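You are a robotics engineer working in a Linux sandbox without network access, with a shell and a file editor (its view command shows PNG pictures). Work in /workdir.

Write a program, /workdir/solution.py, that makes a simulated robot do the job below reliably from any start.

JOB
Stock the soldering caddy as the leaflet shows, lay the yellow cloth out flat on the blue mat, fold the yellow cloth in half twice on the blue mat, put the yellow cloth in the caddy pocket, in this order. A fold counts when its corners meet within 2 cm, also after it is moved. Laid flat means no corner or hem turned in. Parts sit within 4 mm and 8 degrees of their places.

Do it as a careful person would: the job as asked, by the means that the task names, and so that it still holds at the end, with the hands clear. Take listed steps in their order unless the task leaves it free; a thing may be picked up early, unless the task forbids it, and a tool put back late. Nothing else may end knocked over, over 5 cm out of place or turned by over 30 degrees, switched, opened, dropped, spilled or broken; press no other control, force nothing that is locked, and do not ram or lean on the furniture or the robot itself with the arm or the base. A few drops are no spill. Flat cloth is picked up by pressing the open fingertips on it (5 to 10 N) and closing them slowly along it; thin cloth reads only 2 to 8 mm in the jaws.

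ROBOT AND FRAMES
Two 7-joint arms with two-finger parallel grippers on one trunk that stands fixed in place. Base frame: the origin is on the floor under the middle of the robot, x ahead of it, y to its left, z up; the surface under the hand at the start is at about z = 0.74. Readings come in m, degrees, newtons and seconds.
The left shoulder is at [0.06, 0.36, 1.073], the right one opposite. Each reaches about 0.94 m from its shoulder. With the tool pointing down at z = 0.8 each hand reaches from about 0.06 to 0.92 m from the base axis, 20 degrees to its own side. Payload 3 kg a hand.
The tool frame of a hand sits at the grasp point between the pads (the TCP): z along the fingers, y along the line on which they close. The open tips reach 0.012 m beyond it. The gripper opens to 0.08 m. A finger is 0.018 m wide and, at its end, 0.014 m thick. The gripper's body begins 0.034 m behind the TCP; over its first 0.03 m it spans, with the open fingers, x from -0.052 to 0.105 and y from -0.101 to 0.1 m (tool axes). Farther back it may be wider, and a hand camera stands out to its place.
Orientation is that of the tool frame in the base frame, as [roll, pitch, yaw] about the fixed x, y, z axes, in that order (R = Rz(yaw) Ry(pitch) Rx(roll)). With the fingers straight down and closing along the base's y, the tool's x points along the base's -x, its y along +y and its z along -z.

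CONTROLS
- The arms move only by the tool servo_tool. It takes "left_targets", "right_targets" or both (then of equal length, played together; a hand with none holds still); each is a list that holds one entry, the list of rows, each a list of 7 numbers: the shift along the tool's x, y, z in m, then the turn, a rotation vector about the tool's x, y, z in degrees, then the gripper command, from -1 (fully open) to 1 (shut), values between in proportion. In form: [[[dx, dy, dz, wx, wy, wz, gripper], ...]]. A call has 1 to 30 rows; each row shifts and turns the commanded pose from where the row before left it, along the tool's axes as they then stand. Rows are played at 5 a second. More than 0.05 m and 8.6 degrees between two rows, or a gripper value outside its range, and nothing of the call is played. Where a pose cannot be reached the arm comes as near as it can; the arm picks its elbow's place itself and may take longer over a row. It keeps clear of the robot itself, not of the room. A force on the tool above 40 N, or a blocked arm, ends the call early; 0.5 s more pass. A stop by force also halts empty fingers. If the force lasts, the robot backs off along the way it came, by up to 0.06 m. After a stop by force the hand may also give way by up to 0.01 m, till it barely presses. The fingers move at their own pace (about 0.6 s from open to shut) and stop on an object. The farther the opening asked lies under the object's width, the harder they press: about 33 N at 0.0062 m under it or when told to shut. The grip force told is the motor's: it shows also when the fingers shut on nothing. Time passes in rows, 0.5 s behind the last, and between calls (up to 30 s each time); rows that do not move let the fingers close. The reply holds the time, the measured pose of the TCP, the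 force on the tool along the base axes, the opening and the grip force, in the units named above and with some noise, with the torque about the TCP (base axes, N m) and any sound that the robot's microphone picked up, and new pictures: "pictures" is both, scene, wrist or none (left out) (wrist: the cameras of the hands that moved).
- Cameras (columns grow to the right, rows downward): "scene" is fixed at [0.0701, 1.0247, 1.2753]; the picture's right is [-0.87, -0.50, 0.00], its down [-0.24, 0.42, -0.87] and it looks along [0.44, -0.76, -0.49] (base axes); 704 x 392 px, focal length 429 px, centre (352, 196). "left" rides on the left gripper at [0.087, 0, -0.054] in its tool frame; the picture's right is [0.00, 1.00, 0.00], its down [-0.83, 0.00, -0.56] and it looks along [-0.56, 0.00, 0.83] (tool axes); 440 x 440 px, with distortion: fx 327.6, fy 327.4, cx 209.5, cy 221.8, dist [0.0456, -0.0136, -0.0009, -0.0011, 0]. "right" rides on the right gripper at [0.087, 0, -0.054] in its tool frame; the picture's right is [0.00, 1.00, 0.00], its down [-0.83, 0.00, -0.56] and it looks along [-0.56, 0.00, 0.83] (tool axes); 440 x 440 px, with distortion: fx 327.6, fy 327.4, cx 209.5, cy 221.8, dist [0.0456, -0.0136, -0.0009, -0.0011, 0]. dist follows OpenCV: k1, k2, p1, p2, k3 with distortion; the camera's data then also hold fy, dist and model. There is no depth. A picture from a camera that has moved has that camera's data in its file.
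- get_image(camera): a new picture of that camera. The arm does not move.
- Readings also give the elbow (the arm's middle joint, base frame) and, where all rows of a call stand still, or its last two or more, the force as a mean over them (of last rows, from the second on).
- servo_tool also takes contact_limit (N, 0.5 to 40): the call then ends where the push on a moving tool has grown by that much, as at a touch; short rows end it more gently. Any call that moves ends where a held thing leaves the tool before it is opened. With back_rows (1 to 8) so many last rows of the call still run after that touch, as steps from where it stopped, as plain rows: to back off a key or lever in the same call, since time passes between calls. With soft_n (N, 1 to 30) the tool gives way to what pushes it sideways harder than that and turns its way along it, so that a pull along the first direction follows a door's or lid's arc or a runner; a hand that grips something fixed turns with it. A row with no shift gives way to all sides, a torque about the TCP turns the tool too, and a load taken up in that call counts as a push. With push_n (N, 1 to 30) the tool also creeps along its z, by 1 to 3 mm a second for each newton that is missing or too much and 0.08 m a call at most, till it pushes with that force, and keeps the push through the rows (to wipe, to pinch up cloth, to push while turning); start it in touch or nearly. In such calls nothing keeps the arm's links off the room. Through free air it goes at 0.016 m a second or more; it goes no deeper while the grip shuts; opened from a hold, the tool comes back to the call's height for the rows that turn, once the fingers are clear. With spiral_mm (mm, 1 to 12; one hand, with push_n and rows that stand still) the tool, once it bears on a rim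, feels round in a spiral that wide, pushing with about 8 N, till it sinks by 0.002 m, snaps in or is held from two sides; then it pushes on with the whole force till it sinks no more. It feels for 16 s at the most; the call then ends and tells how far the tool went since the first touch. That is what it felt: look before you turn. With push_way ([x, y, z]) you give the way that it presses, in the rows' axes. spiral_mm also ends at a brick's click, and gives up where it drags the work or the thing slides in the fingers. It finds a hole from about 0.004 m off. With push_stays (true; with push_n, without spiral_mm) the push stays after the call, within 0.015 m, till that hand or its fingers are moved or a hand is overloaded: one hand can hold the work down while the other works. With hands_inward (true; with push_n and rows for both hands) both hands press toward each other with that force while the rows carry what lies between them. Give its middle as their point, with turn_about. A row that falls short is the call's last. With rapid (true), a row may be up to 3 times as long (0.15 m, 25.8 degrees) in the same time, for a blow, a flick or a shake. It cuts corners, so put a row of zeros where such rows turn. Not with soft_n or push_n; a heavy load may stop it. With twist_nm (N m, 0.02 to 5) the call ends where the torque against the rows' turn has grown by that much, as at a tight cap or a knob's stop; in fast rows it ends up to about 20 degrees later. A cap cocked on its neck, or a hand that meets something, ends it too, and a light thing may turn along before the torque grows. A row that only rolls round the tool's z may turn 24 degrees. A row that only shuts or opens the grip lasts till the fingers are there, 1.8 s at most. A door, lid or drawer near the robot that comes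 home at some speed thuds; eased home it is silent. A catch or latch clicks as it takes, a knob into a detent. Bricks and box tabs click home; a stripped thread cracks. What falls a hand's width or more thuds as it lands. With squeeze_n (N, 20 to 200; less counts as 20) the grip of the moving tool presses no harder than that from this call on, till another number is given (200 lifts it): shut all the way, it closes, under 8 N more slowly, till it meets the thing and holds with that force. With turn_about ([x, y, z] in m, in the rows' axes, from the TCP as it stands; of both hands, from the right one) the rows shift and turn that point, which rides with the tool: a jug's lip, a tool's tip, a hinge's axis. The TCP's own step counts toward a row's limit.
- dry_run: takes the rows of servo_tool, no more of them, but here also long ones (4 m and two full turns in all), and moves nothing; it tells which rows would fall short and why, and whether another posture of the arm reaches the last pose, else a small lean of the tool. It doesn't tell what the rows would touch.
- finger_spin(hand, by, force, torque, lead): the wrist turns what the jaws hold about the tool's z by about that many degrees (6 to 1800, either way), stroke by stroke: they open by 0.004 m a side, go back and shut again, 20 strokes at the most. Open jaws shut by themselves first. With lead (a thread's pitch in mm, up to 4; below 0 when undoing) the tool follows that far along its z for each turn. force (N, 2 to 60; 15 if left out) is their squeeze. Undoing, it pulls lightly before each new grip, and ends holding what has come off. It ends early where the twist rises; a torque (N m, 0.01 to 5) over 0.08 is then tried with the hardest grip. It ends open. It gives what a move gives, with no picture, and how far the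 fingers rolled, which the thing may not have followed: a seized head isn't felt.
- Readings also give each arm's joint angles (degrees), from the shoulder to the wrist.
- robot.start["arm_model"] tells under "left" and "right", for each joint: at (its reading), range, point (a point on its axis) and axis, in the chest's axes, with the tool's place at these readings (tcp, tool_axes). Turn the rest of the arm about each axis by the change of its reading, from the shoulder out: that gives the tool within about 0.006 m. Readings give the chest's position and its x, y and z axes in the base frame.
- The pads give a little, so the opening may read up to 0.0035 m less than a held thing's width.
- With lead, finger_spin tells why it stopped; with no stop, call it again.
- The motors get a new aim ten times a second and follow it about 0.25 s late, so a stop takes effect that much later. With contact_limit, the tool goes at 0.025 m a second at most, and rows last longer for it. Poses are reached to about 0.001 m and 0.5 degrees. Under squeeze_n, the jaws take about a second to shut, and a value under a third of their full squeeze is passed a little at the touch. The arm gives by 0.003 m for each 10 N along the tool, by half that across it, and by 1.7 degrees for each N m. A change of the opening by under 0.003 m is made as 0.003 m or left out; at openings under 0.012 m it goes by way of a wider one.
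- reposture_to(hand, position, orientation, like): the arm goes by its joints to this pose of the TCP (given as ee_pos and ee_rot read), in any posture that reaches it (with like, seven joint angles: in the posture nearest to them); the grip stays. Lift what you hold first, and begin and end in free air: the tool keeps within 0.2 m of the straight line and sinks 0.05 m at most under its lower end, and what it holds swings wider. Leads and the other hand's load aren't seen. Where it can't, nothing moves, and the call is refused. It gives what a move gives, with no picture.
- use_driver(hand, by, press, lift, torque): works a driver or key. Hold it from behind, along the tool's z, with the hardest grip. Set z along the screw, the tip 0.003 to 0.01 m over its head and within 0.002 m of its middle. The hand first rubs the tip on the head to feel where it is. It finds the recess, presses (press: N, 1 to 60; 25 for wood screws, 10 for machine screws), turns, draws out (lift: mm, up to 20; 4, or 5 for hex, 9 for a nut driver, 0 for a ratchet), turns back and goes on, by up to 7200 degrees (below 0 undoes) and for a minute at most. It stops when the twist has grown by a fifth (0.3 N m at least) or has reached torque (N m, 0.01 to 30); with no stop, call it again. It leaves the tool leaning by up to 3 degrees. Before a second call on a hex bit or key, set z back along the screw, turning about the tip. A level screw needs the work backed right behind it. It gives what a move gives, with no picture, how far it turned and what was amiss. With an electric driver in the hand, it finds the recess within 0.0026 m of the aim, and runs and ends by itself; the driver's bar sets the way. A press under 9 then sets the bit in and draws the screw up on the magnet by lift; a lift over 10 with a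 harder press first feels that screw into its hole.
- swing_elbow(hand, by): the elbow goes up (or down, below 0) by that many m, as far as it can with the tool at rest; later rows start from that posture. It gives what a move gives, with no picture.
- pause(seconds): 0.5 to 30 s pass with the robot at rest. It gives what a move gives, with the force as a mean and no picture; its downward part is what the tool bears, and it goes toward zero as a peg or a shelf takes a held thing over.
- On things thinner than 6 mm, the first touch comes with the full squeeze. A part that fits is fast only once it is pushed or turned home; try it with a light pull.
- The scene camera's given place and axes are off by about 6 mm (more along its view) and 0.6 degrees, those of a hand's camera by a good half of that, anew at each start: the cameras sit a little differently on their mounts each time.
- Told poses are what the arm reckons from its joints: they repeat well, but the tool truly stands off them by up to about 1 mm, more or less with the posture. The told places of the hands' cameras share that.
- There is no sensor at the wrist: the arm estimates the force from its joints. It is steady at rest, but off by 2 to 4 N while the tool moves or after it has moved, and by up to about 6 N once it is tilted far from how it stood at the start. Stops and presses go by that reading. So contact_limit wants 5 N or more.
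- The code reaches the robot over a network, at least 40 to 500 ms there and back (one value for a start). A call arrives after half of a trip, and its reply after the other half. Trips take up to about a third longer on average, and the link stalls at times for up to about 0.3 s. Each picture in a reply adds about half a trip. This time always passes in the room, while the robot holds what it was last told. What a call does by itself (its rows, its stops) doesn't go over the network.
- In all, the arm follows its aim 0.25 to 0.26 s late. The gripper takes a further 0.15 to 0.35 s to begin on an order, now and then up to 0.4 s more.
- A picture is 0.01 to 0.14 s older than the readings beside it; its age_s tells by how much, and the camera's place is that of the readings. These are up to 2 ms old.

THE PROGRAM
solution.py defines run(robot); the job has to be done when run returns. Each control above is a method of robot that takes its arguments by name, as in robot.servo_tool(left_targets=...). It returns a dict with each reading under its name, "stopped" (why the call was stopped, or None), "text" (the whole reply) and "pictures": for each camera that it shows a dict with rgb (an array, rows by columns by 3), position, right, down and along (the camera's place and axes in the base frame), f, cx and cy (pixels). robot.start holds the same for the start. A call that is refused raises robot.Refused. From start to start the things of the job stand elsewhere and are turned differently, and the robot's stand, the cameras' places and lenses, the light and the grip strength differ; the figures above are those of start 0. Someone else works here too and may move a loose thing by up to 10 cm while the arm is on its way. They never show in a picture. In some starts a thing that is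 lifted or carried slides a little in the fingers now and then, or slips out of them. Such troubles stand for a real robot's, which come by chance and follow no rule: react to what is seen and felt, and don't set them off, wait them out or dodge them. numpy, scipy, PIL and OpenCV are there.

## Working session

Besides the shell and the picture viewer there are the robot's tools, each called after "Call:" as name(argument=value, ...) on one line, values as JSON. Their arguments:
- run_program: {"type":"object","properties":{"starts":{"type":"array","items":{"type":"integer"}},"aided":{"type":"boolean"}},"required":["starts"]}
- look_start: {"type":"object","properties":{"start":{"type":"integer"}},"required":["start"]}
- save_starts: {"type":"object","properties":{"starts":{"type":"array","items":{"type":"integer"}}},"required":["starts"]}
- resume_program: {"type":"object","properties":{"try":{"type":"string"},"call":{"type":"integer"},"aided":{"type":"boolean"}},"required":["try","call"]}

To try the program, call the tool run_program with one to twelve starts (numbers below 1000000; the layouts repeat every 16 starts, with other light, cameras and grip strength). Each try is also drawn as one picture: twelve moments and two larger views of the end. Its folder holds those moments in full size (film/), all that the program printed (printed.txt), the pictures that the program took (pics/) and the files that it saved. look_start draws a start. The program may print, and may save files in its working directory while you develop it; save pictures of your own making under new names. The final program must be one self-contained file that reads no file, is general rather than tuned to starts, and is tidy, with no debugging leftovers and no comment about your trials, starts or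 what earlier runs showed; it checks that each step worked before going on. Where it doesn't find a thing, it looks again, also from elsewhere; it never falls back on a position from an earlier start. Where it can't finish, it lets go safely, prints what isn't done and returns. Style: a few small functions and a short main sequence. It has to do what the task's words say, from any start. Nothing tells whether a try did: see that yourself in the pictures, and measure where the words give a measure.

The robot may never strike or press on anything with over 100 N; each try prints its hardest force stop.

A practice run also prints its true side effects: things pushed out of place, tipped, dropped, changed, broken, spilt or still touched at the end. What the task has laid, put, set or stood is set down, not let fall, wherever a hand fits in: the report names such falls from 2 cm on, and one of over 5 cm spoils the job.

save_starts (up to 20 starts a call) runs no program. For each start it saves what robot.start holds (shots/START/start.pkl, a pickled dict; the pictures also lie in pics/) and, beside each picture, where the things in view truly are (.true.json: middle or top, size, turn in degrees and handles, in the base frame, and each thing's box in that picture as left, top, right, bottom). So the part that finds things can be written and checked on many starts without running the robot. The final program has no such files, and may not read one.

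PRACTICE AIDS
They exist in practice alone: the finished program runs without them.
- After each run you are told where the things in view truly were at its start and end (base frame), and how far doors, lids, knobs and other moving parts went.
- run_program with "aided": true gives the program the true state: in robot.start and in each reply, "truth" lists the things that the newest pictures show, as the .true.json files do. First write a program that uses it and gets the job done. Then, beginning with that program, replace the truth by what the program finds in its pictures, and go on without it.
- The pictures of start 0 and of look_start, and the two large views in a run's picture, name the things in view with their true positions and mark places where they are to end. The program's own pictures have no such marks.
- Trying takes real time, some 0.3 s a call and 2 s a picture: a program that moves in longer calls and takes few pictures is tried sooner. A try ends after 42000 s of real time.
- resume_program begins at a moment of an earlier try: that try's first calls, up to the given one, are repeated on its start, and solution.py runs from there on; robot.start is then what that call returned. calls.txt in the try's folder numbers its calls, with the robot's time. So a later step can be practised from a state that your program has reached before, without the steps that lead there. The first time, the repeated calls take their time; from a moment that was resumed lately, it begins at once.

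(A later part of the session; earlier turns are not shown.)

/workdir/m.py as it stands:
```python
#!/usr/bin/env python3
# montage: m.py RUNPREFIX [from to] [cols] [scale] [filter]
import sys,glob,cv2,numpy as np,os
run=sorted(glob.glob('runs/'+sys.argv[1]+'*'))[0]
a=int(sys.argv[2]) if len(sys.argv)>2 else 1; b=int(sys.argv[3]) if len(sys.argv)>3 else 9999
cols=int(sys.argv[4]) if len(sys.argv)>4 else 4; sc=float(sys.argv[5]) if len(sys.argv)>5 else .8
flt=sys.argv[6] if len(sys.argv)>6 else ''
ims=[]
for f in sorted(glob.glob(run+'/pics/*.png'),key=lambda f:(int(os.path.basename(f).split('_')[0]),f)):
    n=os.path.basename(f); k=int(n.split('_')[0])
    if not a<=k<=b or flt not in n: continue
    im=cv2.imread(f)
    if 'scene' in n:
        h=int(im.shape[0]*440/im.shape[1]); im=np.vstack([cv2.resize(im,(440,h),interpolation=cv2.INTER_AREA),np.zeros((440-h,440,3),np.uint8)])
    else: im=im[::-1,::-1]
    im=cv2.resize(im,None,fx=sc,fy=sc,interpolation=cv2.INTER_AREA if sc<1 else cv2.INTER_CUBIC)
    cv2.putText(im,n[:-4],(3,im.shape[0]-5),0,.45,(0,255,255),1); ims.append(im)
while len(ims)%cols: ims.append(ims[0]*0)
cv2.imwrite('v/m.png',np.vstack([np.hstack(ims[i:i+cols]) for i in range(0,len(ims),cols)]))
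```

View /workdir/v/m.png

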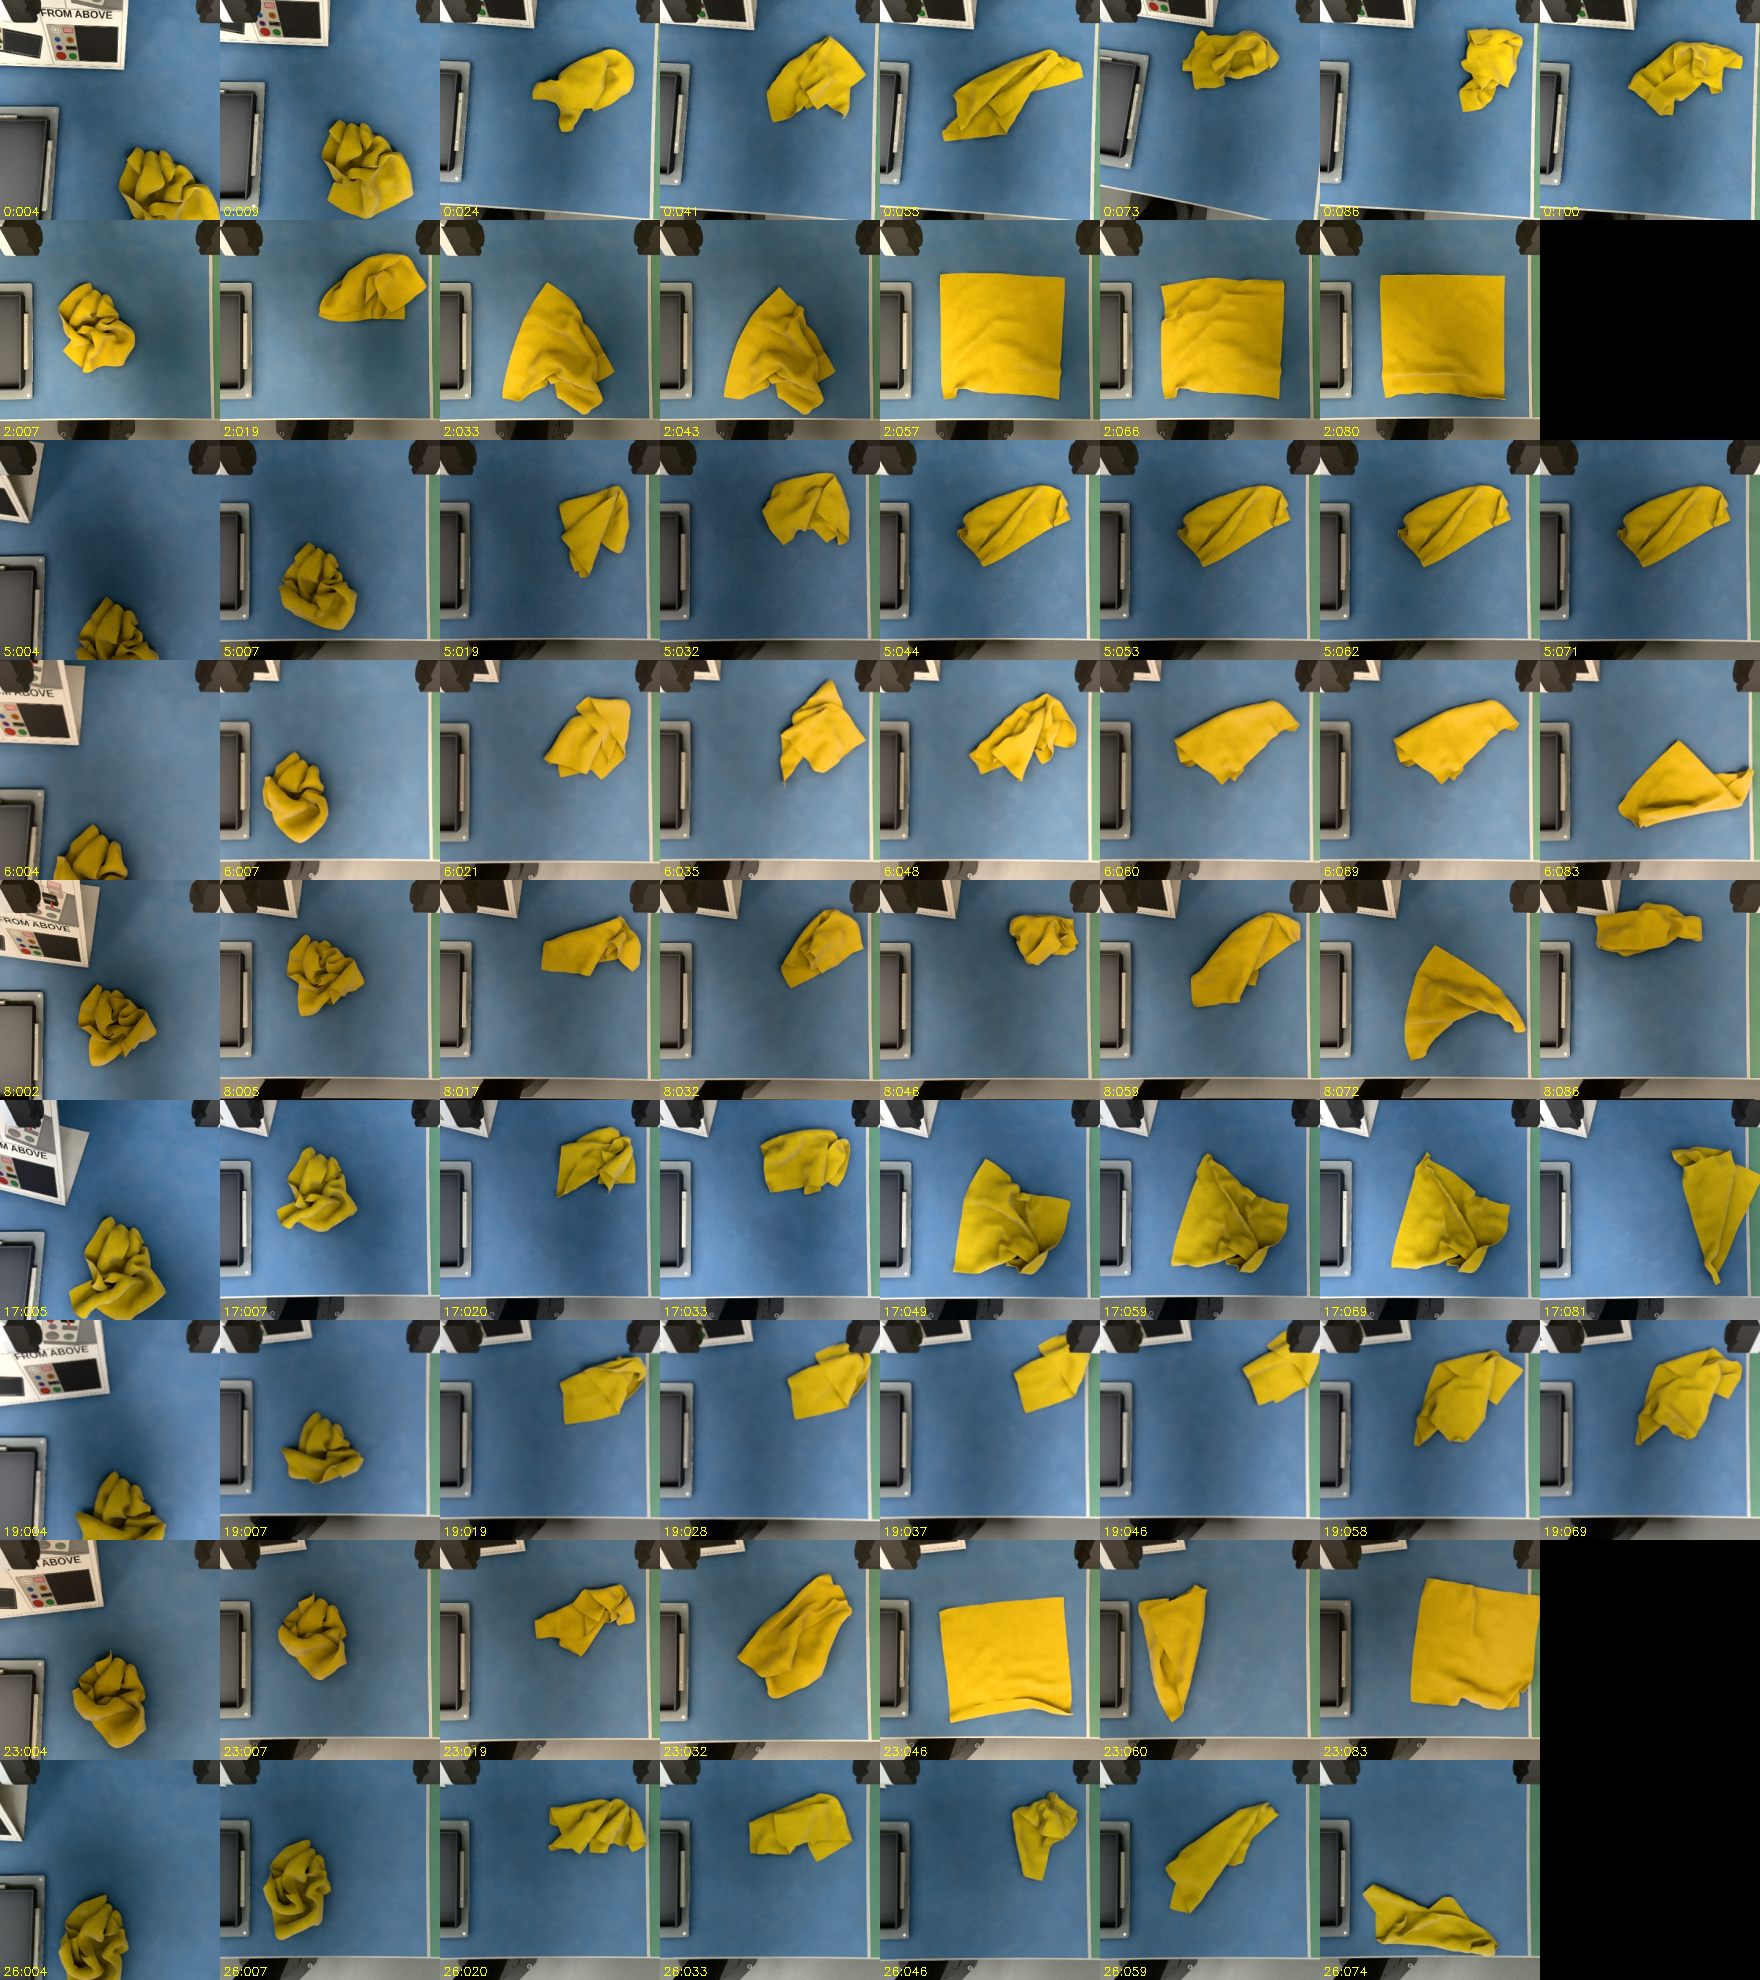

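```bash
cd /workdir && for s in 2 6 8 17 23 26; do echo == $s; grep -E 'pinched|STOP' runs/009_start$s/log.txt | sed -E 's/real [0-9]+//; s/\[0\.[0-9]+, -?0\.[0-9]+, (0\.[0-9]+)\]/z\1/g' | cut -c1-150; done; grep -h -E 'flat\? (0.9|1\.)' -B1 runs/009_start*/log.txt | cut -c1-200; ./m.py 009_start2 20 200 6 0.6
```

```text
== 2
pinched t 40.7  | l z0.7549 F [-3.3, 2.4, 3.3] w 0.0018 | r z0.7588 F [-4.0, -2.2, 6.7] w 0.0034
pinched t 67.2  | r z0.7539 F [2.0, 4.1, 7.0] w 0.0056 | l z0.7541 F [-6.6, 11.8, 24.5] w 0.0
  STOP 87.4 stopped in row 14 (left hand): the force on the tool passed its limit at 48 N (the readings are from after the stop); the commanded pose i
pinched t 87.4  | r z0.7542 F [1.9, 1.2, 2.6] w 0.0018 | l z0.754 F [-1.5, 1.1, 1.1] w 0.0018
pinched t 115.1  | r z0.7538 F [4.4, 0.9, 4.9] w 0.0029 | l z0.7537 F [3.2, 1.4, 5.0] w 0.0
pinched t 132.5  | r z0.7538 F [3.6, -0.8, 4.8] w 0.0039 | l z0.7538 F [1.3, 1.6, 2.5] w 0.0017
pinched t 158.3  | r z0.7536 F [3.9, -0.3, 5.1] w 0.0025 | l z0.7535 F [4.2, 1.5, 6.4] w 0.0029
== 6
pinched t 149.0  | l z0.7556 F [1.8, -0.2, 5.1] w 0.0031 | r z0.7553 F [-0.1, 0.0, 6.2] w 0.0036
== 8
  STOP 3.6 stopped in row 9 (right hand): the arm was blocked (forearm on something outside); the commanded pose is now the measured one
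pinched t 153.8  | r z0.7543 F [-3.9, -1.6, 8.8] w 0.0113 | l z0.7529 F [-4.2, -1.3, 4.9] w 0.0019
pinched t 187.7  | l z0.7526 F [4.0, -2.2, 4.3] w 0.0024 | r z0.7554 F [2.3, -2.7, 4.9] w 0.006
== 17
pinched t 82.7  | l z0.755 F [-1.1, 0.1, 6.8] w 0.0025 | r z0.7551 F [-0.6, -0.4, 6.3] w 0.0019
pinched t 114.2  | l z0.7542 F [0.6, -0.5, 4.8] w 0.0025 | r z0.7538 F [-0.5, -1.7, 6.2] w 0.0
pinched t 141.2  | r z0.7536 F [0.6, -2.6, 6.4] w 0.0028 | l z0.7541 F [-1.2, 1.6, 5.4] w 0.0
  STOP 165.3 stopped in row 12 (left hand): the held thing left the tool; the commanded pose is now the measured one
pinched t 165.3  | r z0.7535 F [-0.8, -1.9, 2.7] w 0.0053 | l z0.7569 F [-0.7, 0.9, 1.0] w 0.0056
  STOP 198.0 stopped in row 12 (right hand): the held thing left the tool; the commanded pose is now the measured one
pinched t 198.0  | l z0.7534 F [0.0, 1.1, 1.7] w 0.0025 | r z0.7537 F [0.0, -1.2, 2.3] w 0.0059
== 23
pinched t 69.7  | r z0.7535 F [-4.2, 0.4, 5.7] w 0.0028 | l z0.7565 F [-1.9, -0.1, 6.0] w 0.0073
  STOP 98.3 stopped in row 11 (right hand): the held thing left the tool; the commanded pose is now the measured one
pinched t 98.3  | r z0.7554 F [-0.8, 0.6, -1.3] w 0.0109 | l z0.754 F [0.4, -0.9, 2.0] w 0.009
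  STOP 125.9 stopped in row 3 (right hand): the force on the tool passed its limit at 40 N (the readings are from after the stop); the commanded pose 
pinched t 139.1  | r z0.7545 F [-3.9, 0.0, 10.4] w 0.0017 | l z0.7549 F [-0.9, 1.1, 6.9] w 0.002
  STOP 168.2 stopped in row 9 (right hand): the force on the tool passed its limit at 44 N (the readings are from after the stop); the commanded pose 
pinched t 170.6  | l z0.757 F [-1.8, -0.8, 5.5] w 0.0031 | r z0.7541 F [-1.0, -0.5, 2.7] w 0.0025
== 26
pinched t 136.6  | l z0.7533 F [-1.8, -0.8, 6.2] w 0.0033 | r z0.7554 F [-2.6, -1.3, 5.1] w 0.0041
pinched t 171.7  | r z0.7609 F [2.5, -0.7, 4.0] w 0.0 | l z0.7533 F [0.5, -0.1, 6.1] w 0.0022
state [[0.399, -0.006, 0.75], [0.396, -0.272, 0.745], [0.68, -0.289, 0.741], [0.687, 0.003, 0.753]] open 0.92 top 0.756 
  flat? 1.0322 [0.2702, 0.3231, 0.2991, 0.2866] [0.0283, 0.0048, 0.0033, 0.0016] [0.0222, 0.0058, 0.0089, 0.0042]
--
state [[0.399, -0.006, 0.75], [0.396, -0.272, 0.745], [0.674, -0.284, 0.741], [0.661, 0.001, 0.753]] open 0.87 top 0.768 
  flat? 0.9697 [0.2687, 0.2931, 0.2938, 0.2771] [0.029, 0.0025, 0.0034, 0.0007] [0.0214, 0.0061, 0.0154, 0.0058]
--
state [[0.686, 0.004, 0.741], [0.685, -0.291, 0.741], [0.398, -0.286, 0.756], [0.396, -0.007, 0.741]] open 0.95 top 0.756 
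  flat? 1.0588 [0.2793, 0.2898, 0.296, 0.2889] [0.0008, 0.0042, 0.0012, 0.0006] [0.0109, 0.0074, 0.005, 0.0017]
--
state [[0.63, -0.441, 0.744], [0.592, -0.149, 0.751], [0.354, -0.174, 0.744], [0.365, -0.456, 0.766]] open 0.89 top 0.766 
  flat? 0.9799 [0.2828, 0.2667, 0.294, 0.2803] [0.0024, 0.0042, 0.0024, 0.0037] [0.0179, 0.0031, 0.0076, 0.0065]
--
state [[0.631, -0.525, 0.741], [0.372, -0.473, 0.742], [0.383, -0.22, 0.741], [0.675, -0.258, 0.741]] open 0.88 top 0.767 
  flat? 0.9914 [0.234, 0.2986, 0.2707, 0.2747] [0.0042, 0.003, 0.004, 0.0008] [0.0148, 0.0112, 0.0032, 0.0217]
```

View /workdir/v/m.png

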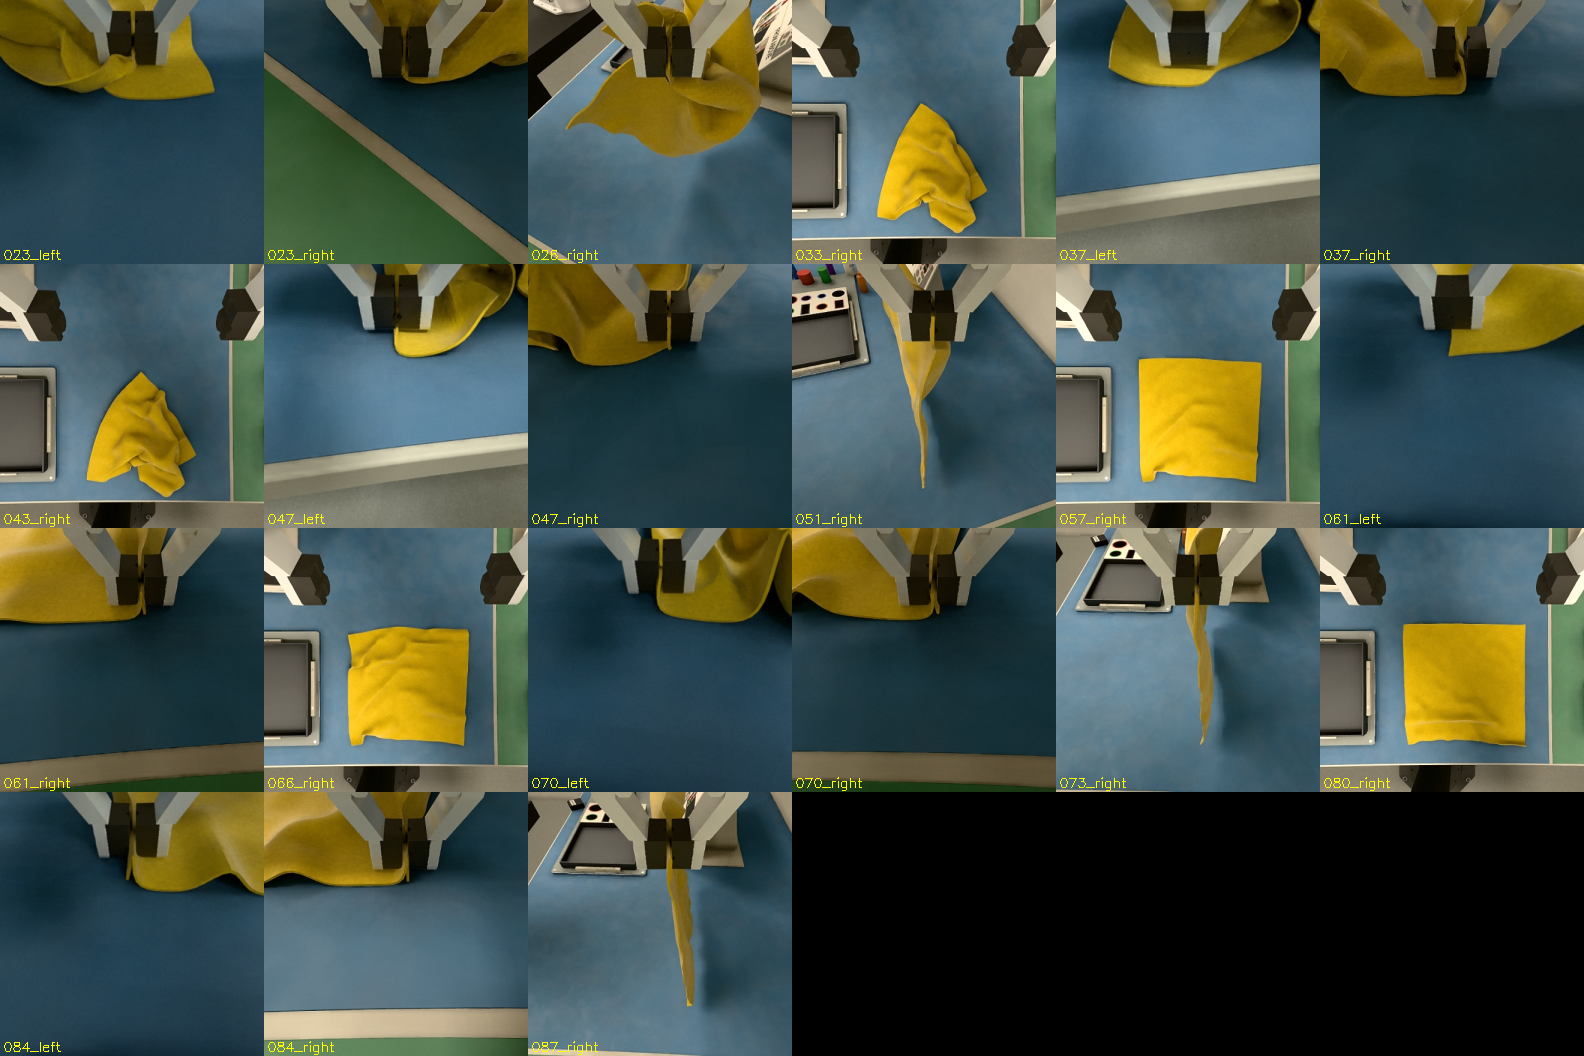

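```bash
cd /workdir
head -5 runs/009_start8/log.txt | cut -c1-250; python3 -c "
import pickle,numpy as np,json
np.set_printoptions(precision=4,suppress=True)
d=pickle.load(open('shots/8/start.pkl','rb'))
m=d['arm_model']['right']; print(m)
for s in range(16):
    d=pickle.load(open(f'shots/{s}/start.pkl','rb')); print(s,np.round(d['pictures']['scene']['position'],2),np.round(d['right_ee_pos'],2),np.round(d['left_ee_pos'],2), d['right_joint angles'] if s in(0,8) else '')
print([k for k in d])
import cv2,glob
fs=sorted(glob.glob('runs/009_start8/film/*'))
cv2.imwrite('v/m.png',np.hstack([cv2.imread(f) for f in fs[:2]]+[cv2.resize(cv2.imread('runs/009_start8/pics/000_right.png')[::-1,::-1],(400,400))]))
"; head -8 runs/009_start8/calls.txt | cut -c1-200
```

```text
  STOP 3.6 stopped in row 9 (right hand): the arm was blocked (forearm on something outside); the commanded pose is now the measured one
state [[0.587, -0.156, 0.749], [0.549, -0.227, 0.741], [0.441, -0.249, 0.741], [0.394, -0.144, 0.741]] open 0.25 top 0.802 
  flat? 0.2728 [0.181, 0.1685, 0.09, 0.1418] [0.0164, 0.0, 0.0, 0.0078] [0.0108, 0.0155, 0.028, 0.0183]
heap t 21.2 real 161 | r [0.4791, -0.2087, 0.7594] F [-1.6, -2.2, 5.1] w 0.0082
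let go t 28.8 real 235 | r [0.5891, -0.359, 0.7671] F [-2.2, 3.0, 5.4] w 0.0086
{'at': [33.06, -13.64, 9.2, 129.58, 2.49, 63.89, 40.94], 'range': [[-164.0, 164.0], [-99.0, 99.0], [-164.0, 164.0], [6.0, 174.0], [-164.0, 164.0], [-33.0, 179.0], [-209.0, 119.0]], 'point': [[0.06, -0.36, 0.0], [0.06, -0.36, 0.0], [-0.0025, -0.4006, 0.3071], [0.0567, -0.3464, 0.3263], [0.3423, -0.0941, 0.2314], [0.3423, -0.0941, 0.2314], [0.4088, -0.0363, 0.1245]], 'axis': [[0.0, 0.0, 1.0], [-0.5454, 0.8381, 0.0], [-0.1976, -0.1286, 0.9718], [-0.6686, 0.7427, -0.0377], [0.6784, 0.5885, -0.4398], [-0.6547, 0.7559, 0.0013], [-0.0006, 0.0013, -1.0]], 'slides': [False, False, False, False, False, False, False], 'tcp': [0.4087, -0.0362, 0.0245], 'tool_axes': [[-1.0, 0.0006, 0.0006], [0.0006, 1.0, 0.0013], [-0.0006, 0.0013, -1.0]]}
0 [0.07 1.02 1.28] [ 0.56 -0.12  1.06] [0.6 0.3 1. ] [21.0, 2.0, 4.3, 117.4, -0.2, 60.6, 25.5]
1 [0.43 0.98 1.81] [ 0.53 -0.03  1.  ] [0.28 0.72 1.02] 
2 [-0.14  1.22  1.79] [0.67 0.   1.01] [0.44 0.44 1.02] 
3 [-0.15  1.33  1.41] [ 0.56 -0.17  1.07] [0.47 0.24 1.03] 
4 [0.24 0.49 2.04] [ 0.4  -0.06  1.07] [0.43 0.32 1.09] 
5 [0.15 1.23 1.16] [ 0.52 -0.14  1.03] [0.52 0.36 0.99] 
6 [ 0.24 -0.89  1.5 ] [ 0.65 -0.23  1.03] [0.57 0.28 1.05] 
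7 [ 0.11 -0.66  2.17] [ 0.48 -0.08  1.01] [0.45 0.32 1.01] 
8 [0.1  1.19 1.21] [ 0.41 -0.04  1.1 ] [0.43 0.32 1.02] [33.1, -13.6, 9.2, 129.6, 2.5, 63.9, 40.9]
9 [-0.53  1.25  1.96] [ 0.62 -0.19  1.06] [0.57 0.33 0.99] 
10 [-0.03  0.91  1.56] [ 0.54 -0.24  1.04] [0.53 0.18 0.99] 
11 [ 0.17 -0.88  1.27] [ 0.55 -0.15  1.09] [0.58 0.37 1.07] 
12 [-0.01  0.81  1.64] [ 0.65 -0.1   1.06] [0.59 0.32 1.09] 
13 [0.08 0.9  1.57] [ 0.64 -0.17  1.01] [0.48 0.22 1.05] 
14 [0.   1.43 1.5 ] [ 0.67 -0.16  1.07] [0.54 0.4  1.1 ] 
15 [0.01 0.83 1.68] [ 0.58 -0.17  1.01] [0.54 0.36 1.09] 
['stopped', 'text', 't', 'left_ee_pos', 'left_ee_rot', 'left_ft_force', 'left_ft_torque', 'left_grip_width', 'left_gripper_force', 'left_joint angles', 'left_elbow', 'right_ee_pos', 'right_ee_rot', 'right_ft_force', 'right_ft_torque', 'right_grip_width', 'right_gripper_force', 'right_joint angles', 'right_elbow', 'chest position', 'chest axes', 'pictures', 'arm_model']
1 3.6 s servo_tool
2 4.4 s get_image
3 6.7 s servo_tool
4 7.3 s get_image
5 9.8 s servo_tool
6 11.6 s servo_tool
7 21.2 s servo_tool
8 24.8 s servo_tool
```

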